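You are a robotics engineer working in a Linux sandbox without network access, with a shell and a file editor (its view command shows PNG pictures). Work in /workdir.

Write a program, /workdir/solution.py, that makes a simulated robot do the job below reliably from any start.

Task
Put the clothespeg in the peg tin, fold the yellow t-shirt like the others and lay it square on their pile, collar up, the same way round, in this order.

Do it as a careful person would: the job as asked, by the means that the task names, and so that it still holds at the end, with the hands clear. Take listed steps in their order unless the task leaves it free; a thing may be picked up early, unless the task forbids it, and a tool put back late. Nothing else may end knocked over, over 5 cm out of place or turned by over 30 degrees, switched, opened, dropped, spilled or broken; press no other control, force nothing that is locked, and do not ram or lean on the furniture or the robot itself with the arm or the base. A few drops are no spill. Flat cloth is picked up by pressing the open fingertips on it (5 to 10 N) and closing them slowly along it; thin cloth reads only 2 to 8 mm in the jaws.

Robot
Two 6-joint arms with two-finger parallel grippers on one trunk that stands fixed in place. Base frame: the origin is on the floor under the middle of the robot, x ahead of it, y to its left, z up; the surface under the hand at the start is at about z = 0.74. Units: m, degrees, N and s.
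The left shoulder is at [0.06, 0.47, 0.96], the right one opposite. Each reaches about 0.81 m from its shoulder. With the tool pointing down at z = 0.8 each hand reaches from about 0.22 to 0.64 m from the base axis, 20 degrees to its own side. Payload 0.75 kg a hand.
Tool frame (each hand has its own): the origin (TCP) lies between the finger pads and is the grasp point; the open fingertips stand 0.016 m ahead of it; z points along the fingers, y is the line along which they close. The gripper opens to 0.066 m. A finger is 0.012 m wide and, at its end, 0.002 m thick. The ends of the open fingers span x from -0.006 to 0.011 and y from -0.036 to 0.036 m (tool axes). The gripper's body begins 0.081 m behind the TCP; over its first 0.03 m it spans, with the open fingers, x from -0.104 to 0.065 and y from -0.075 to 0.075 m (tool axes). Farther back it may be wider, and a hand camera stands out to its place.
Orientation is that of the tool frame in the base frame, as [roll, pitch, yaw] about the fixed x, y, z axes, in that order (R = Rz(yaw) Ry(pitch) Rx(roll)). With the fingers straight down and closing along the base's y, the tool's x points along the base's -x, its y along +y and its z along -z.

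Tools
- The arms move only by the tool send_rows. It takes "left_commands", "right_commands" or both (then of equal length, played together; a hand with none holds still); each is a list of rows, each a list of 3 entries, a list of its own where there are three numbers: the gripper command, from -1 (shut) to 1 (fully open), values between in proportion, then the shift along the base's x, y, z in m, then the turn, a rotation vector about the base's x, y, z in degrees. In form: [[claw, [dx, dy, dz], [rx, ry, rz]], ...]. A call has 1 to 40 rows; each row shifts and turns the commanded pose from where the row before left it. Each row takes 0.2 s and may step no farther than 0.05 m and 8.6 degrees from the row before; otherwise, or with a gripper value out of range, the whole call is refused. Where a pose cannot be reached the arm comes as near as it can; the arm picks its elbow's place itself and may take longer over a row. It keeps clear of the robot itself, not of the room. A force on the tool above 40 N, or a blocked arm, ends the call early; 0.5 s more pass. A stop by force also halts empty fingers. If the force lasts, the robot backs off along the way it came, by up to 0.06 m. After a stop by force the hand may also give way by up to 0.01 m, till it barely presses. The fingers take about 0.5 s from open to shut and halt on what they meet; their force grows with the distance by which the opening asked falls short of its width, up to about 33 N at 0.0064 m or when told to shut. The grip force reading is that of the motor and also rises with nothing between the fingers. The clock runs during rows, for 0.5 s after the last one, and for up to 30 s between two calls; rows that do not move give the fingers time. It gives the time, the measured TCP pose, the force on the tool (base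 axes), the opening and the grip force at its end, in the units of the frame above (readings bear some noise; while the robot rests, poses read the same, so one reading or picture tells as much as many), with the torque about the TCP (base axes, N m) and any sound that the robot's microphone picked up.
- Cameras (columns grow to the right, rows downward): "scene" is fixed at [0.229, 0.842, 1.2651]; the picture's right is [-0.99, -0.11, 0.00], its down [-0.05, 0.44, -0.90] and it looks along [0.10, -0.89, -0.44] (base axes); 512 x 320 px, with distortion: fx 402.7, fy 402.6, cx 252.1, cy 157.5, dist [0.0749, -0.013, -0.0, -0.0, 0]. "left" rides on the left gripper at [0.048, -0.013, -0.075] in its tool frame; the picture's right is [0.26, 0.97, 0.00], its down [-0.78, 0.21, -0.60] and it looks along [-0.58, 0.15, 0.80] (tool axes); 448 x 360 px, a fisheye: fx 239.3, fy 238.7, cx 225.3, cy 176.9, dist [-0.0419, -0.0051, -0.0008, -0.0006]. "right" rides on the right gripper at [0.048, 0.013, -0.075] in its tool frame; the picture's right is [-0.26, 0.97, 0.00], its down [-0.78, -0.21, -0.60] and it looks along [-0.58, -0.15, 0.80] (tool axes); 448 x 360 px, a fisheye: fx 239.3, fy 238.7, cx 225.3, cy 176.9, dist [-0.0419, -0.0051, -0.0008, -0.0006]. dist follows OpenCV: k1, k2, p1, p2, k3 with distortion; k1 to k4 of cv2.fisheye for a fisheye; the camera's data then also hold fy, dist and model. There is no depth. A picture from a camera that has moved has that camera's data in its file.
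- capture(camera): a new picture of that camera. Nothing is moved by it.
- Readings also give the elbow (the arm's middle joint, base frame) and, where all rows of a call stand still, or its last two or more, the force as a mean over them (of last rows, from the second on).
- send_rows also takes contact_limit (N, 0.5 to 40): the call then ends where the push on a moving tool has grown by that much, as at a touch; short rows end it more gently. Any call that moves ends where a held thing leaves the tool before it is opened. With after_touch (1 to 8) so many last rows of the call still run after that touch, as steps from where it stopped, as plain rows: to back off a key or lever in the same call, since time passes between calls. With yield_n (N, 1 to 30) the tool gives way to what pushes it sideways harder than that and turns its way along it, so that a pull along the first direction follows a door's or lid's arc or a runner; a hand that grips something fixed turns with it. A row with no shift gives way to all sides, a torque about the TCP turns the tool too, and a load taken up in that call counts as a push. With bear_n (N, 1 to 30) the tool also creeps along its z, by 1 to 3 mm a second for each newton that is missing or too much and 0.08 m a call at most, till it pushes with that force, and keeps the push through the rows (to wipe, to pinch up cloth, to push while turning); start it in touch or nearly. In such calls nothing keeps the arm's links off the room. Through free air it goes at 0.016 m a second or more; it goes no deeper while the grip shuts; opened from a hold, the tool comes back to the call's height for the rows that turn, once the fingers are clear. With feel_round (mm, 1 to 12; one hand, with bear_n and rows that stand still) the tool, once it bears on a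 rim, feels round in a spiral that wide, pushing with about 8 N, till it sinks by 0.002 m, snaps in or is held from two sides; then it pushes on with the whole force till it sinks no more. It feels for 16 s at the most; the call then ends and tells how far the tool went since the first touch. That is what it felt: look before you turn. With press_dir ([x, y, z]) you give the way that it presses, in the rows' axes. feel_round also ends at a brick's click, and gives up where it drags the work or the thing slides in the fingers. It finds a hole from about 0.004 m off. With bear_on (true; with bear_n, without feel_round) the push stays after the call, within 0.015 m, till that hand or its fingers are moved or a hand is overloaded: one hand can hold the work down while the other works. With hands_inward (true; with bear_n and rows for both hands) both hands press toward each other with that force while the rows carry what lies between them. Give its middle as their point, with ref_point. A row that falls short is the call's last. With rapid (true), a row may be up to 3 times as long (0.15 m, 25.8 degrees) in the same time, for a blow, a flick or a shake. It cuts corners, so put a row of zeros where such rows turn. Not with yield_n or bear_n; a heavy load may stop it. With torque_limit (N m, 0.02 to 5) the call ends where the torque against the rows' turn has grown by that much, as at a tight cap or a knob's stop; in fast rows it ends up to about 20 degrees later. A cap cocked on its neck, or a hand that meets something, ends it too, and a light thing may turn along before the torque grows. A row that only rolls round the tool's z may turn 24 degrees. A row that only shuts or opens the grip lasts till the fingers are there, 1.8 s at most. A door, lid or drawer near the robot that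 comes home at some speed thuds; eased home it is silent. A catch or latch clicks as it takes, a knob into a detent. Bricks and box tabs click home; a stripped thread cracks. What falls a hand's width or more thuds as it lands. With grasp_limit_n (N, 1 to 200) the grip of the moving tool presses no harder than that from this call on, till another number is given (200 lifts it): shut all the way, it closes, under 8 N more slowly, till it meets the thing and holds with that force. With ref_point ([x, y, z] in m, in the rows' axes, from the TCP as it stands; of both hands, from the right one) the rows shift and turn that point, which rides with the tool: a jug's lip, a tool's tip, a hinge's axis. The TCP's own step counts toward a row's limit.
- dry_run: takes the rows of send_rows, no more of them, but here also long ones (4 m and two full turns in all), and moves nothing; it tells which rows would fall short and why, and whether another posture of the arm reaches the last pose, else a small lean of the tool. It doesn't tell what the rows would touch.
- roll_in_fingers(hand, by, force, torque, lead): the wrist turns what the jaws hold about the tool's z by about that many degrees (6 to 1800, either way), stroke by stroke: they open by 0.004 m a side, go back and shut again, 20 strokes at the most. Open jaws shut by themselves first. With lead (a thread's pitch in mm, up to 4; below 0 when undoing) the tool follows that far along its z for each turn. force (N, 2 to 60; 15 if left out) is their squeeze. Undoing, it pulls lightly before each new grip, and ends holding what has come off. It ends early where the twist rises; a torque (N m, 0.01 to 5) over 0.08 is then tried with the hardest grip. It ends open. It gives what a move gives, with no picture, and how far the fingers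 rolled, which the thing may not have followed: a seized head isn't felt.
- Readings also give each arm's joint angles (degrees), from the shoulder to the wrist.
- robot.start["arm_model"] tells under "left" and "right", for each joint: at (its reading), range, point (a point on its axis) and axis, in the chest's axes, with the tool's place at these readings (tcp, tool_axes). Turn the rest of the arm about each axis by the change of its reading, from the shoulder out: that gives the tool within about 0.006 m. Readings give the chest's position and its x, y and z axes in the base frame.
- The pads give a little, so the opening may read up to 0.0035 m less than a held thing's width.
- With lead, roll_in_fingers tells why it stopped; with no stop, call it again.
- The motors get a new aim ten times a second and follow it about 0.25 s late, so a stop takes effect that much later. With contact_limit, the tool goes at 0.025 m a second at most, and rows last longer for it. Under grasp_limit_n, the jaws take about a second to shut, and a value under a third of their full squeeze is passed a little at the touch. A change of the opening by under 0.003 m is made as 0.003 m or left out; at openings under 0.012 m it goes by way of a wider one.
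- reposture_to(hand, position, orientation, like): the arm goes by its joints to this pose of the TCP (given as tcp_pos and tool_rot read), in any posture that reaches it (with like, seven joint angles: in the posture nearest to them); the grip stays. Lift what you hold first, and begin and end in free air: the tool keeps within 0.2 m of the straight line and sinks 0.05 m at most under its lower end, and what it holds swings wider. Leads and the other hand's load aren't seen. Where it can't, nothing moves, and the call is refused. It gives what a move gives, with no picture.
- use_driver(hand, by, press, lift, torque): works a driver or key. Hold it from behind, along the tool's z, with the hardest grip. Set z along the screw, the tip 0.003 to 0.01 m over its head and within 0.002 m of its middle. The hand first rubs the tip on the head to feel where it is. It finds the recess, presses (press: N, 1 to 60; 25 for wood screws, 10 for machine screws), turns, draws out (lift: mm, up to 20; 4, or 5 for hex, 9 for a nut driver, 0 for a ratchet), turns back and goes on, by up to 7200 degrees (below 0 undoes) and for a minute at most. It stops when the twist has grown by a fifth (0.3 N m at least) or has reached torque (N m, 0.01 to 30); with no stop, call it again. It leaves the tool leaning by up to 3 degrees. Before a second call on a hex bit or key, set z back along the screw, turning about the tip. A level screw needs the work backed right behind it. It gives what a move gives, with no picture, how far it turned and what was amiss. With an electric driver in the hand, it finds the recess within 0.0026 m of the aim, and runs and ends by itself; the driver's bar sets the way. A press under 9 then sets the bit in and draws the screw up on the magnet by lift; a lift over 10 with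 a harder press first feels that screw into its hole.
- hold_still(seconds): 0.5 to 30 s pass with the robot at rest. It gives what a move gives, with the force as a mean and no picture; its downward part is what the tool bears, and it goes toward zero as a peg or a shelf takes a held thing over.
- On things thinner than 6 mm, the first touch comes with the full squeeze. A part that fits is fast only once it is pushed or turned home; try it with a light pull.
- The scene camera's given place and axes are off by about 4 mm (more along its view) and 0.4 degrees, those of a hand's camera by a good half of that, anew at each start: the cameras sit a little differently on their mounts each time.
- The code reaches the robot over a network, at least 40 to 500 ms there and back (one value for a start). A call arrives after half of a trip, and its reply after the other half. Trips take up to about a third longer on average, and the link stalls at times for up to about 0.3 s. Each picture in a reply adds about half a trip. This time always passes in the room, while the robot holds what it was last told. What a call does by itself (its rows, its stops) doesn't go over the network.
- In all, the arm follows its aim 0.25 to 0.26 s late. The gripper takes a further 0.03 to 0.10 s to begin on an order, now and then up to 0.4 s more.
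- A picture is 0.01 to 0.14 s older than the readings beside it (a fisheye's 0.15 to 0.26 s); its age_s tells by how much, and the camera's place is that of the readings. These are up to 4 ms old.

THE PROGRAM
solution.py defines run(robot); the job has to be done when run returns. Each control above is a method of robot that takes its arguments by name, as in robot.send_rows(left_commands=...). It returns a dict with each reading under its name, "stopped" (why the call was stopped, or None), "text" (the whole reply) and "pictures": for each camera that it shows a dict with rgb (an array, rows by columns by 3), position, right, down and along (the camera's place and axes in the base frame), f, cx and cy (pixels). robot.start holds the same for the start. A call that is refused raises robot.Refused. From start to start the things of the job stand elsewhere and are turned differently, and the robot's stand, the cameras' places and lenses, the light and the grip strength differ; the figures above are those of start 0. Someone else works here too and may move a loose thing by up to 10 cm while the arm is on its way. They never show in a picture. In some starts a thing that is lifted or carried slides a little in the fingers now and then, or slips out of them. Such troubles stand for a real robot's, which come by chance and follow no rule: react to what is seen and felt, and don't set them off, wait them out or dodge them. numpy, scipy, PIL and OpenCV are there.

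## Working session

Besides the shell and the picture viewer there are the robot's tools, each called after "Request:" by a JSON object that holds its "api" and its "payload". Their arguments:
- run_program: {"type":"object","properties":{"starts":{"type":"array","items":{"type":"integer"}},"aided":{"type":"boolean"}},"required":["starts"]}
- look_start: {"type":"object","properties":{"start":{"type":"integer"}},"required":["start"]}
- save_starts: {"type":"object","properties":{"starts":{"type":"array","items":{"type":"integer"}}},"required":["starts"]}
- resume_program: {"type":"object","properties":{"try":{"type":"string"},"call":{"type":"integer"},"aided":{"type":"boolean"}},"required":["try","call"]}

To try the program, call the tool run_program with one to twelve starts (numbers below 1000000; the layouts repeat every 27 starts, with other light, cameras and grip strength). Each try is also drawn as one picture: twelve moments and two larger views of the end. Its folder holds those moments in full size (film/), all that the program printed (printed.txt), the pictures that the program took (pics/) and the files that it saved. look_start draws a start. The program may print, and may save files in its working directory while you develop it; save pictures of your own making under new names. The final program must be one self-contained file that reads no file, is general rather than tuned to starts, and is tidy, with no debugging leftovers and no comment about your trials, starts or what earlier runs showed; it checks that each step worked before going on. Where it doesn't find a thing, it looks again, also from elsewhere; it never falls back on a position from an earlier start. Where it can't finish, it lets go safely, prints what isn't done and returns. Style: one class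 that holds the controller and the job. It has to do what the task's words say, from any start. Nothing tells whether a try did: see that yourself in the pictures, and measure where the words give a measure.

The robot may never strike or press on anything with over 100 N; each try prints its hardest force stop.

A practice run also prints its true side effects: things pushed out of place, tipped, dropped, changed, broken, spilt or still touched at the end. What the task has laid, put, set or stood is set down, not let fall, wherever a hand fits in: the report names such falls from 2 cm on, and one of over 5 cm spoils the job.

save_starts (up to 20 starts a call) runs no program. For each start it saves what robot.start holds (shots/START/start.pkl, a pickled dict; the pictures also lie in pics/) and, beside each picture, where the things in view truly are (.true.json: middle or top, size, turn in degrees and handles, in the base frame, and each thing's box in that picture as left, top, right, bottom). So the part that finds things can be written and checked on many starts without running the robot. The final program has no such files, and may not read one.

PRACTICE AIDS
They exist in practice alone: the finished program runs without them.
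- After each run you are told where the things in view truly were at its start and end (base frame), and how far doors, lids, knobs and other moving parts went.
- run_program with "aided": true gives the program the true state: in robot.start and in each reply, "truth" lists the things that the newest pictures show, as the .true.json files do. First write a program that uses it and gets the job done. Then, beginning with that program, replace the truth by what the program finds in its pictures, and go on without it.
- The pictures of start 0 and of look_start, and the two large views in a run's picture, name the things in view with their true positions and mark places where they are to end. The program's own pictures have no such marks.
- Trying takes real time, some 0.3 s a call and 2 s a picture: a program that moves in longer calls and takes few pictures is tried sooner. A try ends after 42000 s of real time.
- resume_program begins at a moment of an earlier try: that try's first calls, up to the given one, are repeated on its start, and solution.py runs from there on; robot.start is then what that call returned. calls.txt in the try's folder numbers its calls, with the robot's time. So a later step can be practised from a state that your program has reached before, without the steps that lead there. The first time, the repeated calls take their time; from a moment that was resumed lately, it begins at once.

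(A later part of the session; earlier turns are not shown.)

```bash
cd /workdir; sed -n 330,770p dev/part3.py
```

```text
    def grasp_peg(self, hand, peg, lean):
        """Hover over the peg, follow it if it has moved, and take it by its middle."""
        for _ in range(4):
            yaw = easy_yaw(hand, peg, peg[2])
            p, R = within_reach(hand, at(peg, peg[3] + 0.018), tool(yaw, lean))
            hover = p - R[:, 2] * 0.13 - at(toward(yaw), 0) * 0.03
            self.move({hand: dict(p=hover, R=R, grip=OPEN), **self.parked(OTHER[hand])})
            seen = self.peg_in([self.shoot(hand)])
            self.expect(seen is not None and radius(hand, seen) < 0.72, "the peg is no longer where it was")
            shift, turn, peg = length(seen[:2] - peg[:2]), abs(wrap(seen[2] - peg[2], 180)), seen
            if shift < 0.015 and turn < 15:
                break
        p = at(peg, peg[3] + 0.018)
        self.move({hand: dict(p=p + [0, 0, 0.04], grip=jaws(0.04))})
        self.move({hand: dict(p=p - np.clip(self.pose(hand)[0] - p, -0.012, 0.012) * [1, 1, 0]), "step": 0.025},
                  {hand: dict(grip=SHUT), "rows": 2})
        self.expect(0.008 < self.width(hand) < 0.024, "the grasp missed the peg")

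    def deliver_peg(self, hand, p, R):
        """Carry the peg to a place and set it down."""
        clear = max(0.845, self.aim[hand].p[2] + 0.04)
        self.move({hand: dict(p=at(self.aim[hand].p, clear))}, {hand: dict(p=at(p, clear + 0.02), R=R)},
                  {hand: dict(p=p + [0, 0, 0.065])})
        self.expect(self.width(hand) > 0.008, "the peg slipped")
        self.move({hand: dict(p=p - np.clip(self.pose(hand)[0] - p, -0.015, 0.015) * [1, 1, 0]), "step": 0.025})
        self.expect(self.width(hand) > 0.008, "the peg slipped")
        self.let_go([hand], 0.03)

    def stow_peg(self, pics):
        """The right hand serves the tin; the left one first brings over a peg that lies too far off for it."""
        tin = self.things["tin"]
        for attempt in range(10):
            try:
                close = self.look_at("right", tin.frame)
                frame, peg = self.tin_in(close), self.peg_in(pics + close)
                tin.frame = tin.frame if frame is None else frame
                self.expect(peg is not None, "the peg is not in sight")
                ends = local(placed([[0.055, 0], [-0.055, 0]], peg[:3]), tin.frame)
                if (abs(ends) < tin.half - 0.002).all():
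                    return
                if radius("right", peg) > 0.61 and radius("left", peg) < radius("right", peg):
                    self.grasp_peg("left", peg, 0)
                    self.deliver_peg("left", np.array([max(0.38, self.edge + 0.09), -0.03, TABLE + 0.019]), tool(-20))
                    pics = self.look_down()
                else:
                    p = at(tin.frame, TABLE + 0.024)
                    R = within_reach("right", p, tool(easy_yaw("right", p, tin.frame[2])))[1]
                    self.grasp_peg("right", peg, np.clip(np.degrees(np.arcsin(-R[2, 0])), -25, 25))
                    self.deliver_peg("right", p + at(R[:2, 2] * 0.006, 0.006 * abs(R[2, 1])), R)
                    pics = []
            except RuntimeError as trouble:
                print("Peg:", trouble)
                self.let_go(SIDE, 0.04)
                pics = self.look_round(0.02 * (attempt % 3))
        raise RuntimeError("the peg could not be brought into the tin")

    # ------------------------------------------------------------ the tray and the pile

    def shift_tray(self, goal):
        """Slide the tray by its right rim."""
        tray = self.things["tray"]
        for _ in range(5):
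            self.move(self.parked("right"))
            frame = self.tray_in(self.look_at("left", tray.frame), tray.frame[:2], tray.frame[2] + np.array([-15, 15]))
            tray.frame = tray.frame if frame is None else frame
            if length(tray.frame[:2] - goal[:2]) < 0.02 and abs(wrap(tray.frame[2] - goal[2])) < 10:
                return
            rim = min((tray.half - 0.003) * [[1, 0], [-1, 0], [0, 1], [0, -1]], key=lambda p: placed(p, tray.frame)[1])
            start, end = placed(rim, tray.frame), placed(rim, goal)
            yaw = easy_yaw("left", start, tray.frame[2] + bearing(rim) + 90)
            try:
                self.move({"left": dict(p=at(start, 0.88), R=tool(yaw), grip=jaws(0.04))})
                self.move({"left": dict(p=at(start, RIM - 0.006))}, {"left": dict(grip=SHUT), "rows": 2})
                self.expect(self.holds("left"), "the grasp missed the rim")
                self.move({"left": dict(p=at(end, RIM - 0.003), R=tool(yaw + wrap(goal[2] - tray.frame[2])))})
            except RuntimeError as trouble:
                print("Tray:", trouble)
            if self.holds("left"):
                tray.frame = np.r_[self.tip("left")[:2] - (end - goal[:2]), goal[2]]
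            self.let_go(["left"], 0.04)
        raise RuntimeError("the tray could not be moved")

    def find_pile(self, near):
        pile, pics = self.things["pile"], []
        for shift in ([0, 0], [0.03, -0.06], [-0.03, 0.06]):
            pics += self.look_at("right", near[:2] + shift)
            frame = self.pile_in(pics, near[2] + np.array([-20, 0, 20]))
            if frame is not None:
                pile.frame = frame
                return pics
        raise RuntimeError("the pile is not in sight")

    def push(self, hand, path):
        """Push along (x, y, way) with both fingertips just over the table, leaning to touch only the bottom shirt."""
        flip = easy_yaw(hand, path.mean(0), path[:, 2].mean()) - path[:, 2].mean()
        lean, trim = (LOADED_LEAN if self.loaded else PUSH_LEAN) * np.cos(np.radians(flip)), np.zeros(3)

        def spot(step, height=SKIM, back=0):
            return at(step[:2] - back * toward(step[2]), TABLE + height)

        def pose(step, *offsets):
            tips, yaws = {hand: spot(step, *offsets) + trim}, {hand: step[2] + flip}
            return stance(tips, yaws, [self.things["tin"]], (3, 20, 4), lean).poses

        for back in RUN_UP + np.array([0, 0.025, 0.05]):
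            trim[:] = 0
            self.move({hand: dict(pose(path[0], 0.12, back + 0.01)[hand], grip=OPEN), **self.parked(OTHER[hand])},
                      pose(path[0], 0.06, back + 0.01), pose(path[0], 0.02, back))
            trim[:] = np.clip(spot(path[0], 0.02, back) - self.tip(hand), -0.014, 0.014)
            if self.tip(hand)[2] < TABLE + 0.037:
                self.move(pose(path[0], SKIM, back))
            if self.tip(hand)[2] < TABLE + 0.015:
                break
        self.expect(self.tip(hand)[2] < TABLE + 0.015, "the fingers do not get down beside the pile")
        trim[2] += 0.005
        for step in [path[0], *path[:0:-4][::-1]]:
            self.move(dict(pose(step), step=0.025))
            miss = spot(step) - self.tip(hand)
            rubbing = hinge(length(miss[:2]) - 0.008) * (miss[2] > 0.002)
            trim[:2] = np.clip(trim[:2] + 0.5 * miss[:2], -0.014, 0.014)
            trim[2] += 0.7 * miss[2] + min(0.5 * rubbing, 0.006)
        self.move(dict(pose(path[-1]), rows=2), pose(path[-1], 0.025, 0.03), pose(path[-1], 0.13, 0.05))
        if hand == "left":
            self.move(self.parked(hand))

    def move_pile(self, error, shirt=None):
        """Push the pile, looking after each push, till error(frame) is under 1."""
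        pile, guide = self.things["pile"], None
        for pushes in range(30):
            if error(pile.frame) < np.interp(pushes, [2, 6], [1, 1.35]):
                return
            taken = np.any([distance_to(self.things[name], at(MAP, TABLE)) == 0 for name in ("tin", "tray")], 0)
            guide = guide or push_guide(error, depth_in(~taken if shirt is None else ~(taken | shirt)), self.table)
            push = best_push(pile.frame, guide)
            if push.toil > 35:
                break
            try:
                self.push(push.hand, push.path)
            except RuntimeError as trouble:
                print("Pile:", trouble)
                self.move(self.raised([push.hand], 0.1), self.parked(push.hand))
            self.find_pile(push.frame)
        self.expect(error(pile.frame) < 1.7, "the pile could not be pushed into place")

    def return_pile(self, shirt=None):
        home = self.homes["pile"]
        self.move_pile(lambda f: np.hypot(length(f[..., :2] - home[:2]) / 0.023, wrap(f[..., 2] - home[2]) / 14), shirt)

    # ------------------------------------------------------------ opening the shirt out

    def lift_heap(self, hand, pics):
        """Take hold of the shirt by its top, where it lies on the tray or on the pile."""
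        spot = MAP[self.shirt_in(pics, RIM + 0.02)].mean(0)
        floor = PILE_TOP if distance_to(self.things["pile"], at(spot, TABLE)) < 0.01 else TABLE + 0.004
        self.move({hand: dict(p=at(spot, 0.92), R=tool(heading(hand, spot)), grip=OPEN), **self.parked(OTHER[hand])})
        for z in np.linspace(0.825, floor + 0.012, 4):
            self.move({hand: dict(p=at(spot, z), grip=OPEN)}, {hand: dict(grip=SHUT), "rows": 2})
            if self.width(hand) > 0.002:
                return
            self.move({hand: dict(grip=OPEN), "rows": 2})
        raise RuntimeError("the shirt could not be taken hold of")

    def take_end(self, mask):
        """Pinch the shirt where it stands out farthest, by turns across and along its longest span."""
        middle, corners = MAP[mask].mean(0), convex(border(mask))
        first, last = max(combinations(corners, 2), key=lambda ends: length(ends[1] - ends[0]))
        self.openings += 1
        across = abs(local(corners, [*first, bearing(last - first)])[:, 1])
        for corner in corners[np.argsort(-across if self.openings % 2 else -length(corners - middle))]:
            spot = corner + 0.018 * unit(middle - corner)
            hand = "right" if radius("right", spot) < 0.66 else min(SIDE, key=lambda hand: radius(hand, spot))
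            yaw = easy_yaw(hand, spot, bearing(middle - corner))
            if self.can_pinch(hand, spot) and self.stance({hand: at(spot, TABLE)}, {hand: yaw}).fault < 0.003:
                self.move(self.parked(OTHER[hand]))
                self.pinch({hand: spot}, {hand: yaw}, 0.055)
                return hand
        raise RuntimeError("no end of the shirt can be reached")

    def can_pinch(self, hand, spot):
        return (radius(hand, spot) < 0.715 and lookup(self.table, spot[None])[0] > 0.015
                and all(distance_to(box, at(spot, TABLE)) > 0.03 for box in self.things.values()))

    def trail(self, hand, drop, lift=0.12):
        """Let the shirt hang from one hand, then lay most of it down with its lowest end toward the other hand."""
        k, other = SIDE[hand], OTHER[hand]
        x, y, R = max(0.41, self.edge + 0.11), 0.06 - 0.06 * k, tool(-70 * k)
        self.move({**self.raised([hand], lift), other: dict(grip=OPEN)},
                  {hand: dict(p=[x, y + 0.02 * k, TABLE + drop + 0.06], R=R), **self.parked(other)})
        self.expect(self.holds(hand), "the shirt slipped")
        self.move({hand: dict(p=[x, y, TABLE + drop])}, {hand: dict(p=[x + 0.05, y + (drop - 0.16) * k, TABLE + 0.16])})
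        self.expect(self.holds(hand), "the shirt slipped")
        self.yaw[hand] = -70 * k

    def open_out(self, hand, by_end):
        """Pass the shirt on by its lowest end till the hands hold it far apart, then lay it down stretched."""
        for passes in range(4):
            self.trail(hand, *((0.47,) if by_end else (0.39, 0.36)))
            other, held = OTHER[hand], self.tip(hand)
            mask = self.shirt_in(self.look_at(other, np.array([held[0] - 0.03, 0.07])))
            cloth = MAP[mask & ((held[1] - MAP_Y) * SIDE[hand] > 0.05)]
            self.expect(len(cloth) > 100, "the shirt's end is not in sight")
            end = cloth[np.argmax(length(cloth - held[:2]))]
            inward = unit(cloth[length(cloth - end) < 0.05].mean(0) - end)
            spot = end + 0.018 * inward
            self.pinch({other: spot}, {other: easy_yaw(other, spot, bearing(inward))}, 0.055)
            span = length(spot - held[:2]) + 0.55 * (held[2] - TABLE)
            if by_end and (span > 0.39 or passes > 1):
                break
            hand, by_end = other, True

        def line(x, z, y=MIDDLE):
            return {hand: np.array([x, y + SIDE[hand] * span / 2, z]) for hand in SIDE}

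        def crowding(place):
            ends = np.array(list(line(place[0], TABLE, place[1]).values()))
            room = min(distance_to(box, ends).min() for box in self.things.values())
            return length(place - np.array([0.605, 0.02])) + 4 * hinge(0.05 - room) + 4 * hinge(self.edge + 0.28 - place[0])

        span -= 0.005
        self.hoist(line(0.42, 1.08))
        span = self.tauten(line(0.42, 1.08), 0.52)
        x, y = min(product(np.arange(-0.06, 0.07, 0.02) + 0.605, np.arange(0.02, 0.13, 0.02)), key=crowding)
        self.carry(line(x - 0.285, 1.03, y + 0.01), line(x, TABLE + 0.03, y))
        self.let_go(SIDE, 0.045)

    def shoulder_hold(self, shoulders, line):
        """The handiest way to take both shoulders and then turn the hands' line to a bearing, if there is one."""
        choices = []
        for order in (1, -1):
            spots = dict(zip(SIDE, shoulders.spots[::order]))
            present = bearing(spots["left"] - spots["right"])
            turn = wrap(line - present)
            if abs(wrap(present - 90)) > 115 or not all(self.can_pinch(hand, spots[hand]) for hand in SIDE):
                continue
            yaws = {hand: easy_yaw(hand, spots[hand], present + 0.6 * turn) - 0.6 * turn for hand in SIDE}
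            plan = self.stance({hand: at(spots[hand], TABLE) for hand in SIDE}, yaws)
            if plan.fault < 0.003:
                choices.append(SimpleNamespace(cost=plan.effort + abs(turn) / 60, spots=spots, yaws=yaws, order=order,
                                               span=length(spots["left"] - spots["right"]) + 0.005))
        return min(choices, key=lambda hold: hold.cost, default=None)

    def lay_flat(self, hold):
        """Let the shirt hang by its shoulders and lay it down, collar first; on a narrow table the hem turns under."""
        def pair(x, y, height):
            return {hand: np.array([x, y + SIDE[hand] * hold.span / 2, TABLE + height]) for hand in SIDE}

        slack = hinge(self.edge - 0.295)
        self.pinch(hold.spots, hold.yaws, 0.036)
        self.hoist(pair(0.52, 0.06, 0.44))
        self.carry(pair(0.705 - slack, 0.01, 0.41), pair(0.705, 0.01, 0.41 - slack))
        self.carry(pair(0.66, 0.02, 0.335 - slack), pair(0.5 + slack / 2, 0.04, 0.16 - slack / 2),
                   pair(0.345 + slack, 0.05, 0.022))
        self.let_go(SIDE, 0.03)

    # ------------------------------------------------------------ folding

    def halve(self, hold, angle):
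        """Let the shirt hang by its shoulders and lay it down, out and back, with the collar half on the hem half."""
        def pair(along, height):
            middle = [max(0.45, self.edge + 0.15), MIDDLE - 0.012] + (along - 0.088) * toward(angle)
            return {hand: at(middle + [SIDE[hand] * hold.span / 2, 0], TABLE + height) for hand in SIDE}

        self.pinch(hold.spots, hold.yaws, 0.036)
        self.hoist(pair(0.17, 0.43))
        self.carry(pair(0.215, 0.402))
        self.lower(pair(0.135, 0.352), pair(0.01, 0.238), pair(-0.009, 0.22))
        self.carry(pair(0.1, 0.145), pair(0.197, 0.024), step=0.035)
        self.let_go(SIDE, 0.03)

    def read_halved(self, angle):
        pics = self.look_down()
        mask = self.shirt_in(pics, TABLE + 0.01)
        apple = mask & (survey(pics, "red", TABLE + 0.012) > 0.5)
        self.expect(area(apple) > 0.7 * APPLE_AREA, "the halved shirt does not show its front")
        frame, fold = fit_halved(mask, MAP[apple].mean(0), angle)
        self.expect(abs(SHIRT_LENGTH - fold - 0.218) < 0.025, "the half fold is out of true")
        return SimpleNamespace(frame=frame, fold=fold, mask=mask, top="left" if angle > 0 else "right")

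    def fetch_pile(self, halved):
        """Bring the pile beside the halved shirt and roughly in line with it, where both hands reach across it."""
        lead = 0.07 if halved.top == "left" else -0.085

        def awkward(frames):
            reach = np.maximum(*(radius("left", placed([lead, side], frames)) for side in (0.09, -0.09)))
            askew = abs(wrap(frames[..., 2] - halved.frame[2] - 20))
            return hinge(reach - 0.675) / 0.028 + hinge(askew - 20) / 7 + hinge(0.4 - frames[..., 0]) / 0.02

        self.move_pile(awkward, halved.mask)

    def take_halved(self, angle):
        """Pinch all layers of the halved shirt on its near fold line; give where, along the shirt from its middle."""
        for inset in (0.058, 0.072, 0.086):
            halved = self.read_halved(angle)
            along = {hand: SHIRT_LENGTH - inset if hand == halved.top else halved.fold + 0.025 for hand in SIDE}
            spots = {hand: placed([along[hand], SIDE[halved.top] * SIDE_FOLD], halved.frame) for hand in SIDE}
            yaws = dict.fromkeys(SIDE, wrap(halved.frame[2] + 90, 180) - 90)
            if self.attempt(self.pinch, spots, yaws, 0.06, 1) and self.width(halved.top) > 0.0034:
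                self.hoist({hand: at(spots[hand] + [0.04, 0.003 * SIDE[hand]], PILE_TOP + 0.35) for hand in SIDE})
                return {hand: along[hand] - (halved.fold + SHIRT_LENGTH) / 2 for hand in SIDE}
            self.let_go(SIDE, 0.06)
        raise RuntimeError("the halved shirt's layers could not all be pinched")

    def drape(self, along, far):
        """Lay the hanging halved shirt on the pile, out and back, so that both of its sides turn under."""
        def line(ahead, height):
            return {hand: at(placed([along[hand] - 0.005 * far * SIDE[hand], far * ahead], self.things["pile"].frame),
                             PILE_TOP + height) for hand in SIDE}

        self.hoist(line(-0.07, 0.355))
        self.lower(line(-0.06, 0.315), line(0.07, 0.186), line(0.09, 0.164))
        self.carry(line(0.005, 0.112), line(-0.063, 0.026), step=0.035)
        self.let_go(SIDE, 0.03)

    def flaws(self, pics):
        """What keeps the shirt from lying neatly on the pile."""
        pile, mask = self.things["pile"].frame, self.shirt_in(pics, PILE_TOP + 0.015)
        apple = mask & (survey(pics, "red", PILE_TOP + 0.028) > 0.5)
        if area(apple) < 0.7 * APPLE_AREA:
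            return ["its front does not show"]
        cloth = local(MAP[mask], pile)
        edges = np.percentile(cloth, [0.3, 99.7], 0) + [[-CELL / 2], [CELL / 2]]
        size, pile_size = edges[1] - edges[0], np.array([0.223, 0.185])
        faults = {"its edges are off the pile's": abs(edges - np.outer([-0.5, 0.5], pile_size)).max() > 0.02,
                  "its size is off": abs(size - pile_size).max() > 0.022,
                  "it is not square": area(mask) < 0.83 * size.prod(),
                  "its collar is off the middle": abs(local(MAP[apple].mean(0), pile)[1] - edges[:, 1].mean()) > 0.02}
        return [name for name, fault in faults.items() if fault]

    def advance(self):
        """Look at the shirt and take it one step on; tell whether it then lies neatly on the pile."""
        pics = self.look_down()
        mask = self.shirt_in(pics)
        if area(mask) < 0.01:
            pics = self.look_round()
            mask = self.shirt_in(pics)
        self.expect(area(mask) > 0.01, "the shirt is not in sight")
        middle = at(MAP[self.shirt_in(pics, RIM)].mean(0), TABLE)
        if any(distance_to(self.things[name], middle) < 0.02 for name in ("tray", "pile")):
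            self.loaded = False
            hand = "left" if radius("left", middle) < max(0.69, radius("right", middle)) else "right"
            self.lift_heap(hand, self.look_at(hand, middle))
            if length(self.things["pile"].frame[:2] - self.homes["pile"][:2]) > 0.04:
                self.lay_aside(hand)
            else:
                self.open_out(hand, False)
            return False
        self.return_pile(mask)
        lie, apple = read_lie(mask), mask & (survey(pics, "red", TABLE + 0.006) > 0.5)
        shoulders = lie.overlap > 0.75 and find_shoulders(lie, apple)
        ready = shoulders and self.layings > 0 and lies_open(mask, shoulders.frame)
        hold = shoulders and self.layings < (4 if ready else 2) and self.shoulder_hold(shoulders, 0 if ready else 90)
        self.layings = self.layings + 1 if hold else 0
        if hold and ready:
            angle = hold.order * (-90 if area(apple) > 0.5 * APPLE_AREA else 90)
            self.halve(hold, angle)
            self.layings = 0
            return self.finish(angle)
        if hold:
            self.lay_flat(hold)
        else:
            self.open_out(self.take_end(mask), True)
        return False

    def finish(self, angle):
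        """Take the halved shirt onto the pile, and the pile back to its place."""
        self.fetch_pile(self.read_halved(angle))
        self.drape(self.take_halved(angle), -np.sign(angle))
        self.loaded = True
        self.move(self.parked("left"))
        self.verify()
        self.return_pile()
        self.verify()
        return True

    def verify(self):
        flaws = self.flaws(self.find_pile(self.things["pile"].frame))
        self.expect(not flaws, "the shirt is not neat: " + ", ".join(flaws))

    def lay_aside(self, hand):
        """Lower the shirt from one hand onto the free middle of the table."""
        x, k = max(0.44, self.edge + 0.14), SIDE[hand]
        self.move({**self.raised([hand], 0.2), OTHER[hand]: dict(grip=OPEN)},
                  {hand: dict(p=[x, 0.12 - 0.03 * k, TABLE + 0.44], R=tool(-70 * k)), **self.parked(OTHER[hand])},
                  {hand: dict(p=[x, 0.13 + 0.05 * k, TABLE + 0.06])})
        self.let_go([hand], 0.055)

    def set_down(self):
        """After a mishap, put the shirt back on the table and empty the hands."""
        holders = [hand for hand in SIDE if self.holds(hand) and self.tip(hand)[2] > TABLE + 0.06]
        if holders:
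            self.lay_aside(holders[0])
        self.let_go(SIDE, 0.055)
        self.unwind()

    def fold_shirt(self):
        for _ in range(30):
            try:
                if self.advance():
                    return
            except RuntimeError as trouble:
                print("Shirt:", trouble)
                self.attempt(self.set_down)
        raise RuntimeError("the shirt is not folded neatly on the pile")

    # ------------------------------------------------------------ the whole job

    def attempt(self, step, *arguments):
        try:
            step(*arguments)
            return True
        except (RuntimeError, self.robot.Refused) as trouble:
            print("Trouble:", trouble)
            return False

    def make_room(self):
        """Note where the pile and the tray stand, and slide the tray to the table's left end."""
        self.find_pile(self.things["pile"].frame)
        self.homes = {name: self.things[name].frame.copy() for name in ("pile", "tray")}
        x, _, angle = self.homes["tray"]
        end = MAP_Y[(self.table > 0) & (abs(MAP_X - x) < 0.05)].max()
        self.shift_tray(np.array([x, end - 0.095, 90 * np.round(angle / 90)]))

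    def do_job(self):
        steps = {"the peg is not in the tin": lambda: self.stow_peg(self.take_stock()),
                 "the tray was not moved aside": self.make_room,
                 "the shirt is not folded neatly on the pile": self.fold_shirt}
        undone = list(steps)
        while undone and self.attempt(steps[undone[0]]):
            undone.pop(0)
        if self.homes and not self.attempt(self.return_pile):
            undone.append("the pile is not back in its place")
        if self.homes and not self.attempt(self.shift_tray, self.homes["tray"]):
            undone.append("the tray is not back in its place")
        self.attempt(self.move, self.raised(SIDE, 0.03, grip=OPEN), self.parked(*SIDE))
        print("Not done: " + "; ".join(undone) if undone else "Done.")


def run(robot):
    Folder(robot).do_job()
```

```bash
cd /workdir/dev; cat dev.py; cat v3.py; cat final.py; cat lies.py; cat steps.py; cat scenes.py
```

```text
"""Development wrapper: logs, keeps pictures and checkpoints."""
import sys, time, pickle, os, shutil, traceback, functools
sys.path.insert(0,'/workdir/dev')
import job
from job import *
class Enough(BaseException): pass
LIMIT=dict(real=12000,advance=14,trouble=6)
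class Link:
    def __init__(s,robot):
        s.r=robot; s.start=robot.start; s.Refused=robot.Refused; s.n=0; s.truth={}; s.f=open('log.txt','w'); s.note(robot.start); s.tags=['']; s.job=None; s.last=robot.start; s.t0=time.time(); s.shown={}; s.count={}
    @property
    def tag(s): return '.'.join(s.tags[-2:]).strip('.')
    def note(s,r):
        for t in r.get('truth',[]) or []: s.truth[t['name']]=t
    def say(s,*a): print(*a,file=s.f,flush=True)
    def send_rows(s,**kw):
        if time.time()-s.t0>LIMIT['real']: raise SystemError('time limit')
        t=time.time(); L=s.last=s.r.send_rows(**kw); s.n+=1; s.note(L); hands=[h for h in SIDE if h+'_commands' in kw]
        line='#%d %s [%.1f s, %d rows, real %.0f/%.0f] %s'%(s.n,s.tag,L['clock'],len(kw[hands[0]+'_commands']),time.time()-t,time.time()-s.t0,L['stopped'] or '')
        for h in hands:
            J=s.job; p,R=forward(h,np.radians(np.delete(L[h+'_joint angles'],2))+J.error[h][:6])
            line+=' | %s %s e%s lean %.0f F%s w%.1f'%(h[0],J.aim[h].p.round(3).tolist(),((p-J.aim[h].p)*1000).round().astype(int).tolist(),np.degrees(np.arccos(-R[2,2])),np.round(L[h+'_contact_force']).astype(int).tolist(),L[h+'_gripper_width']*1000)
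        extra=[l for l in L['text'].split('\n') if not l.startswith(('clock','left_','right_','chest','left joints','right joints'))]
        s.say(line.replace(', ',','),*extra); return L
    def reposture_to(s,**kw):
        s.n+=1; s.say('#%d reposture'%s.n,kw['hand']); s.last=s.r.reposture_to(**kw); return s.last
    def capture(s,camera):
        r=s.r.capture(camera=camera); s.n+=1; s.note(r)
        pickle.dump(dict(cam=camera,tag=s.tag,pic=r['pictures'][camera],error=s.job.error,mount=s.job.mount,state={k:v for k,v in s.last.items() if k not in('pictures','text','arm_model')},truth=dict(s.truth)),open('cap%03d_%s_%s.pkl'%(s.n,camera,s.tag),'wb'))
        return r
    def __getattr__(s,k): return getattr(s.r,k)
def short(x):
    if isinstance(x,np.ndarray): return str(np.round(x,3).tolist()) if x.size<=12 else 'arr%s'%(x.shape,)
    if isinstance(x,(float,np.floating)): return '%.3f'%x
    if isinstance(x,SimpleNamespace): return 'pic' if hasattr(x,'rgb') else '<'+' '.join('%s=%s'%(k,short(v)) for k,v in vars(x).items())+'>'
    if isinstance(x,dict): return '{'+' '.join('%s:%s'%(k,short(v)) for k,v in x.items())+'}'
    if isinstance(x,(list,tuple)): return 'pics%d'%len(x) if x and hasattr(x[0],'rgb') else '['+' '.join(map(short,x))+']'
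    return 'fn' if callable(x) else str(x)
STEPS='take_stock stow_peg grasp_peg deliver_peg make_room shift_tray find_pile push return_pile lift_heap take_end trail open_out lay_flat halve read_halved fetch_pile take_halved lay_aside drape advance finish set_down pinch hoist tauten verify'.split()
NOTED='calibrate tray_in tin_in pile_in peg_in shoulder_hold flaws'.split()
SAVED='make_room advance finish fetch_pile take_halved drape return_pile'.split()
PEEK={'hoist','tauten'}
class Dev(Folder):
    def __init__(s,robot,saved=None):
        L=Link(robot); L.job=s; shutil.copy('/workdir/dev/job.py','job.py')
        if saved:
            S=pickle.load(open(saved,'rb')); s.__dict__.update(S['job']); L.truth.update(S['truth']); L.n=S['n']; s.robot=L; L.last=s.state; s.args=S['args']
        else: Folder.__init__(s,L)
    def save(s,name,args):
        L=s.robot; d={k:v for k,v in s.__dict__.items() if k not in('robot','args')}; d['state']={k:v for k,v in s.state.items() if k not in('pictures','arm_model')}
        pickle.dump(dict(job=d,truth=dict(L.truth),n=L.n,args=args),open('%03d_%s.sav'%(L.n,name),'wb'))
    def truths(s):
        L=s.robot
        for n,t in L.truth.items():
            if n.split()[-1] in('pot','spool') or L.shown.get(n)==str(t.get('centre'))+str(t.get('yaw')) and 'folded' not in n: continue
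            L.shown[n]=str(t.get('centre'))+str(t.get('yaw'))
            L.say('      true',n,*[str(t[k]).replace(' ','') for k in ('centre','yaw','own_corners','neck','top_z','lies_open') if k in t])
def traced(name,step):
    f=getattr(Folder,name)
    @functools.wraps(f)
    def g(s,*a,**k):
        L=s.robot
        if step:
            if name in SAVED: s.save(name,a)
            if name in('advance','set_down'):
                L.count[name]=L.count.get(name,0)+1
                if L.count.get('advance',0)>LIMIT['advance'] or L.count.get('set_down',0)>LIMIT['trouble']: raise SystemError('step limit')
            L.say(' '*len(L.tags)+'>',name,short(list(a)) if a else ''); L.tags.append(name)
        t=time.process_time()
        try:
            r=f(s,*a,**k)
            if r is not None or not step: L.say(' '*len(L.tags)+'=',name,short(r),'(cpu %.1f)'%(time.process_time()-t))
            if name in PEEK and getattr(s,'peek',False): s.shoot('scene')
            if name in('take_stock','find_pile','shift_tray','stow_peg','read_halved','flaws'): s.truths()
            if name=='calibrate': L.say('   errors',*[np.degrees(s.error[h][:6]).round(1) for h in SIDE])
            return r
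        except RuntimeError as e:
            L.say(' '*len(L.tags)+'!',name,e); raise
        finally:
            if step: L.tags.pop()
    return g
for n in STEPS+NOTED:
    if hasattr(Folder,n): setattr(Dev,n,traced(n,n in STEPS))
def watch(L):
    for name in ('read_lie','best_push','lies_open','find_shoulders'):
        def g(*a,f=getattr(job,name),name=name,**k):
            t=time.process_time(); r=f(*a,**k)
            L.say('     ',name,[(r.hand,short(r.path[0]),short(r.path[-1])),round(r.toil,1)] if name=='best_push' else short(r),'(cpu %.1f)'%(time.process_time()-t)); return r
        setattr(job,name,g)
def dev(robot,saved=None,cls=Dev,peek=False):
    s=cls(robot,saved); s.peek=peek; watch(s.robot); return s

def pat(J):
    if not J.loaded: return
    L=J.robot; L.tags.append('pat'); f=J.things['pile'].frame; yaw=easy_yaw('right',f,f[2])
    for side in (1,-1):
        p=placed([-0.08,0.055*side],f)
        J.move({'right':dict(p=at(p,0.9),R=tool(yaw),grip=jaws(0.035))},{'right':dict(p=at(p,PILE_TOP+0.024)),'step':0.03},{'right':{},'rows':2})
        J.move({'right':dict(p=at(p,0.9))})
    J.verify()
import sys,glob,pickle,time; sys.path.insert(0,'/workdir/dev')
from job import *
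def load(run,lo,hi=None):
    out=[]
    for f in sorted(glob.glob(f'/workdir/runs/{run}/cap*.pkl')):
        n=int(f.split('/cap')[1][:3])
        if (n in lo) if hi is None else lo<=n<=hi:
            c=pickle.load(open(f,'rb')); J=Folder.__new__(Folder); J.error=c['error']; J.mount=c['mount']; p=J.adopt(c['cam'],c['pic']); p.n=n; p.truth=c['truth']; p.tag=c['tag']; out.append(p)
    return out
def job_at(run,n=None):
    fs=sorted(glob.glob(f'/workdir/runs/{run}/*.sav')); f=[f for f in fs if n is None or int(f.split('/')[-1][:3])<=n] or fs[:1]
    S=pickle.load(open(f[-1],'rb')); J=Folder.__new__(Folder); J.__dict__.update(S['job']); J.args=S['args']; return J
class View:
    """top view: x up, y left"""
    def __init__(s,pics,z=TABLE+0.005,xr=(0.2,0.8),yr=(-0.3,0.5),res=0.0016,frame=(0,0,0)):
        s.x1,s.y1,s.res=xr[1],yr[1],res; X,Y=np.meshgrid(np.arange(xr[1],xr[0],-res),np.arange(yr[1],yr[0],-res),indexing='ij'); s.G=np.stack([X,Y],-1); P=at(placed(s.G,frame),z); acc=0; W=1e-12
        for p in pics:
            p.colours=p.colours or colours(p); uv=project(p,P).astype(np.float32); r=lambda im: cv2.remap(np.asarray(im,np.float32),uv[...,0],uv[...,1],cv2.INTER_LINEAR)
            v=P-p.position; d=length(v); w=((r(p.colours['clear'])>0.99)+1e-4)*(r(np.ones(p.rgb.shape[:2]))>0.99)*(v@p.R[:,2]>0.3*d)*(v[...,2]**6/d**8)**2
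            acc=acc+w[...,None]*r(p.rgb); W=W+w
        s.im=np.ascontiguousarray(np.clip(acc/W[...,None]*1.15,0,255).astype(np.uint8)[...,::-1])
    def px(s,p): return int(round((s.y1-p[1])/s.res)),int(round((s.x1-p[0])/s.res))
    def poly(s,P,c=(0,0,255),closed=True): cv2.polylines(s.im,[np.array([s.px(p) for p in P],np.int32)],closed,c,1,cv2.LINE_AA); return s
    def dot(s,p,c=(255,0,0),r=3): cv2.circle(s.im,s.px(p),r,c,-1); return s
    def mask(s,m,c=(255,255,255)):
        M=lookup(m.astype(np.float32),s.G)>0.5; s.im[M&~ndimage.binary_erosion(M)]=c; return s
    def text(s,t,y=16): cv2.putText(s.im,t,(4,y),0,0.5,(255,255,255),1,cv2.LINE_AA); return s
def sheet(ims,cols=3,name='m'):
    ims=[getattr(i,'im',i) for i in ims]; h=max(i.shape[0] for i in ims); w=max(i.shape[1] for i in ims)
    ims=[np.pad(i,((0,h-i.shape[0]+2),(0,w-i.shape[1]+2),(0,0))) for i in ims]; ims+=[0*ims[0]]*(-len(ims)%cols)
    cv2.imwrite(f'/workdir/dev/out/{name}.png',np.vstack([np.hstack(ims[i:i+cols]) for i in range(0,len(ims),cols)]))
def raw(p):
    im=np.ascontiguousarray(p.rgb[...,::-1]); cv2.putText(im,'%d %s'%(p.n,p.tag[-22:]),(4,16),0,0.5,(255,255,255),1,cv2.LINE_AA); return im
"""close views of the bundle on the pile"""
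from v3 import *
import re
def groups(run):
    G=[]
    for f in sorted(glob.glob(f'/workdir/runs/{run}/cap*verify*.pkl'),key=lambda f:int(re.search(r'cap(\d+)',f)[1])):
        n=int(re.search(r'cap(\d+)',f)[1])
        if G and n-G[-1][-1]<=2: G[-1].append(n)
        else: G.append([n])
    return G
def final(run):
    ims=[]
    for ns in groups(run):
        P=load(run,ns); T=P[-1].truth
        if T: g=T['folded green t-shirt']; y=T['yellow t-shirt']; fr=np.r_[g['centre'][:2],g['yaw']+90]
        else: J=job_at(run,ns[0]); fr=J.things['pile'].frame; y={}
        V=View(P,PILE_TOP+0.018,xr=(-0.15,0.15),yr=(-0.15,0.15),res=0.3/330,frame=fr)
        V.im=(V.im/1.15).astype(np.uint8)
        V.poly(np.array([[1,1],[1,-1],[-1,-1],[-1,1]])*[0.1145,0.0945],(0,255,0))
        m=largest(survey(P,'yellow',PILE_TOP+0.015)>0.5); Q=local(MAP[m],fr); lo,hi=np.percentile(Q,[0.2,99.8],0)+[[-0.002],[0.002]]
        V.text('%s %d top %.3f'%(run,ns[0],y.get('top_z',0))).text('%.0f %.0f | %.0f %.0f fill %.2f'%(lo[0]*1e3,hi[0]*1e3,lo[1]*1e3,hi[1]*1e3,area(m)/np.prod(hi-lo)),324)
        if y:
            for c in y['corners']: V.dot(local(np.array(c[:2]),fr),(255,0,0),2)
            V.dot(local(np.array(y['neck'][:2]),fr),(0,0,0),2)
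            print(run,ns[0],'corners',np.c_[(local(np.array(y['corners'])[:,:2],fr)*1000).round(),np.array(y['corners'])[:,2]*1000].astype(int).tolist(),'neck',(local(np.array(y['neck'][:2]),fr)*1000).round(),'centre',(local(np.array(y['centre'][:2]),fr)*1000).round())
        ims+=[V]
    return ims
if __name__=='__main__':
    sheet([i for r in sys.argv[1:] for i in final(r)],4)
"""top views of every look_down with the reading"""
from v3 import *
import re
def groups(run):
    G=[]
    for f in sorted(glob.glob(f'/workdir/runs/{run}/cap*.pkl')):
        m=re.match(r'cap(\d+)_([a-z]+)_(.*)\.pkl',f.split('/')[-1]); n,tag=int(m[1]),m[3]
        if tag=='advance':
            if G and n-G[-1][-1]<=2: G[-1].append(n)
            else: G.append([n])
    return G
def show(run,which=None,res=0.0021):
    out=[]; G=groups(run); J=job_at(run,G[0][0])
    for ns in (G[1:] if which is None else [g for g in G if any(abs(g[0]-w)<=3 for w in which)]):
        P=load(run,ns); t=P[-1].truth.get('yellow t-shirt',{}); m=J.shirt_in(P); ap=m&(survey(P,'red',TABLE+0.006)>0.5); lie=read_lie(m); sh=find_shoulders(lie,ap)
        V=View(P,z=TABLE+0.006,xr=(0.22,0.82),yr=(-0.28,0.42),res=res).text('%s %d %.2f ov%.2f'%(run[4:],ns[0],t.get('lies_open',0),lie.overlap))
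        V.poly(lying_at(dense(SHIRT,0.02),lie.frame,lie.crease),(0,0,255))
        for i,c in enumerate(t.get('own_corners',[])): V.dot(c,(255,0,0) if i<2 else (0,0,255),2)
        if 'neck' in t: V.dot(t['neck'],(0,0,0),2)
        if sh:
            for s in sh.spots: V.dot(s,(0,160,0),3)
        out.append(V)
    return out
if __name__=='__main__':
    ims=[]
    for a in sys.argv[1:]:
        run,_,w=a.partition(':'); ims+=show(run,[int(x) for x in w.split(',')] if w else None)
    sheet(ims,4)
import sys,re
for run in sys.argv[1:]:
    print('==',run); last=''
    for l in open(f'/workdir/runs/{run}/log.txt'):
        m=re.match(r'#(\d+) .*?\[([\d.]+) s',l)
        if m: last='#%s t=%.0f'%(m[1],float(m[2]))
        s=l.strip()
        if re.match(r'> (advance)',s): print(); print(last,end=' ')
        elif re.match(r'> (lift_heap|take_end|open_out|lay_flat|halve|fetch_pile|drape|lay_aside|take_halved|make_room|grasp_peg|verify)',s): print(s.split()[1]+(s.split()[-1][:-1] if s.startswith('> halve') else ''),end=' ')
        elif s.startswith('> push'): print('p',end='')
        elif s.startswith('> trail'): print('t',end=' ')
        elif s.startswith('read_lie'): print('ov'+re.search(r'overlap=([\d.]+)',s)[1][:4],end=' ')
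        elif s.startswith('find_shoulders None'): print('noSh',end=' ')
        elif s.startswith('lies_open'): print('open='+s.split()[1][0],end=' ')
        elif s.startswith('= shoulder_hold None'): print('noHold',end=' ')
        elif s.startswith('!'):
            if s.split(' ',2)[2]!=globals().get('e') or last!=globals().get('el'): print('[%s %s %s]'%(last.split()[0],s.split()[1],s.split(' ',2)[2][:42]),end=' ')
            e=s.split(' ',2)[2]; el=last
    print('\nend',last)
from v3 import *
import re
def scenes(run,lo=0,hi=999,crop=(0,0,512,320),k=1.0):
    out=[]
    for f in sorted(glob.glob(f'/workdir/runs/{run}/cap*_scene_*.pkl')):
        n=int(f.split('/cap')[1][:3])
        if lo<=n<=hi and 'advance.pkl' not in f:
            c=pickle.load(open(f,'rb')); im=np.ascontiguousarray(c['pic']['rgb'][crop[1]:crop[3],crop[0]:crop[2],::-1]); im=cv2.resize(im,None,fx=k,fy=k,interpolation=cv2.INTER_CUBIC)
            cv2.putText(im,'%d %s'%(n,c['tag'][-20:]),(4,14),0,0.45,(255,255,255),1,cv2.LINE_AA); out.append(im)
    return out
if __name__=='__main__':
    ims=[]
    for a in sys.argv[1:]:
        run,lo,hi=a.split(':'); ims+=scenes(run,int(lo),int(hi),(30,0,400,300))
    sheet(ims,4)
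```

```bash
cd /workdir/dev; python steps.py 026_start38 026_start68 026_start76 026_start29 2>&1 | cut -c1-200 | head -150
```

```text
== 026_start38
grasp_peg [#24 grasp_peg the grasp missed the peg] grasp_peg make_room 
#73 t=114 lift_heap open_out t t 
#112 t=178 ov0.93 lay_flat 
#126 t=205 ov0.85 open=T halve90 fetch_pile pppptake_halved drape verify [#214 verify the shirt is not neat: its edges are off t] 
#216 t=346 lift_heap lay_aside 
#231 t=366 ppppppov0.34 take_end open_out t t t 
#341 t=540 ov0.91 noSh take_end open_out t 
#365 t=582 ov0.90 noSh take_end open_out t t 
#399 t=640 ov0.90 noSh take_end [#409 pinch stopped in row 5 (left hand): the force on] 
#410 t=655 ov0.89 noSh take_end open_out t 
#436 t=700 ov0.93 lay_flat 
#450 t=725 ov0.93 open=T halve90 [#461 hoist a pose is out of reach] lay_aside [#462 lay_aside stopped in row 28 (left hand): the arm was] 
#462 t=751 ov0.30 take_end [#470 take_end stopped in row 5 (left hand): the arm was ] 
#471 t=760 [#472 advance stopped in row 6 (left hand): the arm was ] 
#473 t=764 
end #474 t=766
== 026_start68
grasp_peg grasp_peg make_room 
#66 t=98 lift_heap open_out t t 
#104 t=156 ov0.69 take_end open_out t 
#130 t=195 ov0.87 noSh take_end open_out t 
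#156 t=234 ov0.82 noSh take_end open_out t 
#181 t=271 ov0.90 lay_flat 
#195 t=295 ov0.90 open=T halve-90 fetch_pile pppppptake_halved drape verify [#303 verify the shirt is not neat: its edges are off t] 
#305 t=453 lift_heap lay_aside 
#324 t=479 pp[#347 push the fingers do not get down beside the pil] pp[#371 push stopped in row 4 (right hand): the force o] ov0.37 take_end open_out t t 
#403 t=600 ov0.88 noSh take_end open_out t 
#429 t=642 ov0.85 noSh take_end open_out t 
#455 t=680 ov0.91 lay_flat 
#469 t=702 ov0.93 open=T halve-90 fetch_pile ppppptake_halved drape 
end #561 t=837
== 026_start76
grasp_peg grasp_peg make_room 
#66 t=112 lift_heap open_out t t 
#103 t=177 ov0.90 noSh take_end open_out t 
#129 t=224 ov0.88 lay_flat 
#143 t=252 ov0.93 open=T halve90 fetch_pile pppptake_halved drape verify [#234 verify the shirt is not neat: its front does not ] 
#236 t=411 lift_heap lay_aside 
#253 t=446 pppppov0.32 take_end open_out t t 
#341 t=598 ppov0.67 take_end open_out t 
#385 t=680 ov0.89 noSh take_end open_out t 
#411 t=726 ov0.78 noSh take_end open_out t 
#435 t=770 ov0.84 noSh take_end open_out t 
#460 t=817 ov0.85 noSh take_end open_out t 
end #473 t=840
== 026_start29
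grasp_peg grasp_peg make_room 
#75 t=103 lift_heap open_out t t 
#112 t=158 ov0.90 noSh take_end open_out t 
#138 t=197 ov0.92 noSh take_end open_out t t 
#174 t=255 ov0.85 noSh take_end open_out t t 
#208 t=308 ov0.88 noSh take_end open_out t 
#233 t=345 ov0.62 take_end open_out t 
#259 t=383 ov0.92 lay_flat 
#273 t=407 ov0.93 open=T halve90 [#293 read_halved the half fold is out of true] 
#297 t=441 ov0.83 noHold take_end open_out t 
#322 t=477 ov0.89 noSh take_end [#332 pinch stopped in row 3 (left hand): the force on] 
#333 t=491 ov0.89 noSh take_end [#343 pinch stopped in row 4 (right hand): the force o] 
#344 t=504 ov0.89 noSh take_end open_out t 
#368 t=542 ov0.90 noSh take_end open_out t 
#392 t=582 ov0.66 take_end open_out t 
end #417 t=619
```

```bash
cd /workdir/dev; python final.py 026_start38 026_start68 026_start76 026_start57 026_start62 026_start33 026_start47 026_start123 026_start67 2>&1 | cut -c1-220
```

```text
026_start38 213 corners [[101, -80, 794], [100, 57, 795], [-102, 96, 802], [-152, -74, 786]] neck [ 95. -26.] centre [-39.  -2.]
026_start68 298 corners [[-112, 66, 800], [-105, -87, 800], [107, -77, 797], [108, 96, 786]] neck [128.  -4.] centre [-4. -5.]
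026_start76 233 corners [[117, -66, 790], [99, 82, 817], [-98, 86, 783], [-121, -67, 810]] neck [104.  -7.] centre [-13.   8.]
026_start57 333 corners [[-110, 56, 793], [-108, -115, 769], [87, -102, 803], [84, 86, 800]] neck [56. 15.] centre [ -2. -20.]
026_start57 397 corners [[91, 81, 795], [-109, 56, 793], [-109, -109, 761], [86, -111, 787]] neck [61. 10.] centre [ -1. -22.]
026_start57 420 corners [[90, 81, 795], [-108, 57, 791], [-108, -114, 757], [86, -111, 787]] neck [61. 10.] centre [ -1. -22.]
026_start62 239 corners [[113, -78, 790], [97, 87, 802], [-108, 76, 797], [-107, -60, 812]] neck [104.   8.] centre [-7.  7.]
026_start62 379 corners [[-110, 76, 796], [-107, -62, 809], [113, -72, 795], [95, 92, 801]] neck [104.  11.] centre [-8.  7.]
026_start62 402 corners [[-110, 77, 788], [-115, -65, 808], [113, -72, 795], [94, 92, 802]] neck [102.  12.] centre [-9.  7.]
026_start33 242 corners [[-102, 51, 817], [-103, -90, 802], [122, -96, 788], [98, 87, 794]] neck [128.  -9.] centre [  0. -13.]
026_start33 314 corners [[-101, 49, 817], [-101, -94, 799], [125, -95, 786], [97, 88, 795]] neck [129.  -9.] centre [  2. -14.]
026_start33 346 corners [[97, 87, 795], [-94, 61, 799], [-101, -97, 797], [124, -96, 785]] neck [128. -10.] centre [  1. -15.]
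026_start47 220 corners [[88, -90, 796], [96, 75, 807], [-106, 80, 809], [-117, -75, 810]] neck [98. -5.] centre [-12.   3.]
026_start47 271 corners [[91, 90, 795], [-108, 82, 805], [-120, -75, 807], [88, -88, 797]] neck [95. -4.] centre [-13.   4.]
026_start47 294 corners [[90, 90, 797], [-111, 83, 796], [-120, -82, 796], [88, -88, 797]] neck [95. -3.] centre [-13.   4.]
026_start123 322 corners [[-101, 77, 795], [-110, -78, 802], [97, -88, 792], [104, 93, 790]] neck [121.  -3.] centre [-4. -3.]
026_start123 367 corners [[104, 93, 790], [-103, 76, 794], [-109, -79, 801], [97, -89, 791]] neck [121.  -3.] centre [-4. -3.]
026_start123 390 corners [[104, 93, 790], [-103, 78, 792], [-111, -85, 805], [97, -89, 791]] neck [121.  -3.] centre [-4. -3.]
026_start67 262 corners [[106, -72, 784], [105, 86, 800], [-108, 86, 811], [-112, -77, 799]] neck [107.  13.] centre [-10.   7.]
026_start67 337 corners [[98, 90, 798], [-115, 90, 803], [-124, -71, 816], [103, -71, 788]] neck [101.  14.] centre [-17.   8.]
026_start67 414 corners [[99, 89, 798], [-115, 92, 797], [-128, -70, 808], [102, -73, 788]] neck [100.  13.] centre [-18.   8.]
```

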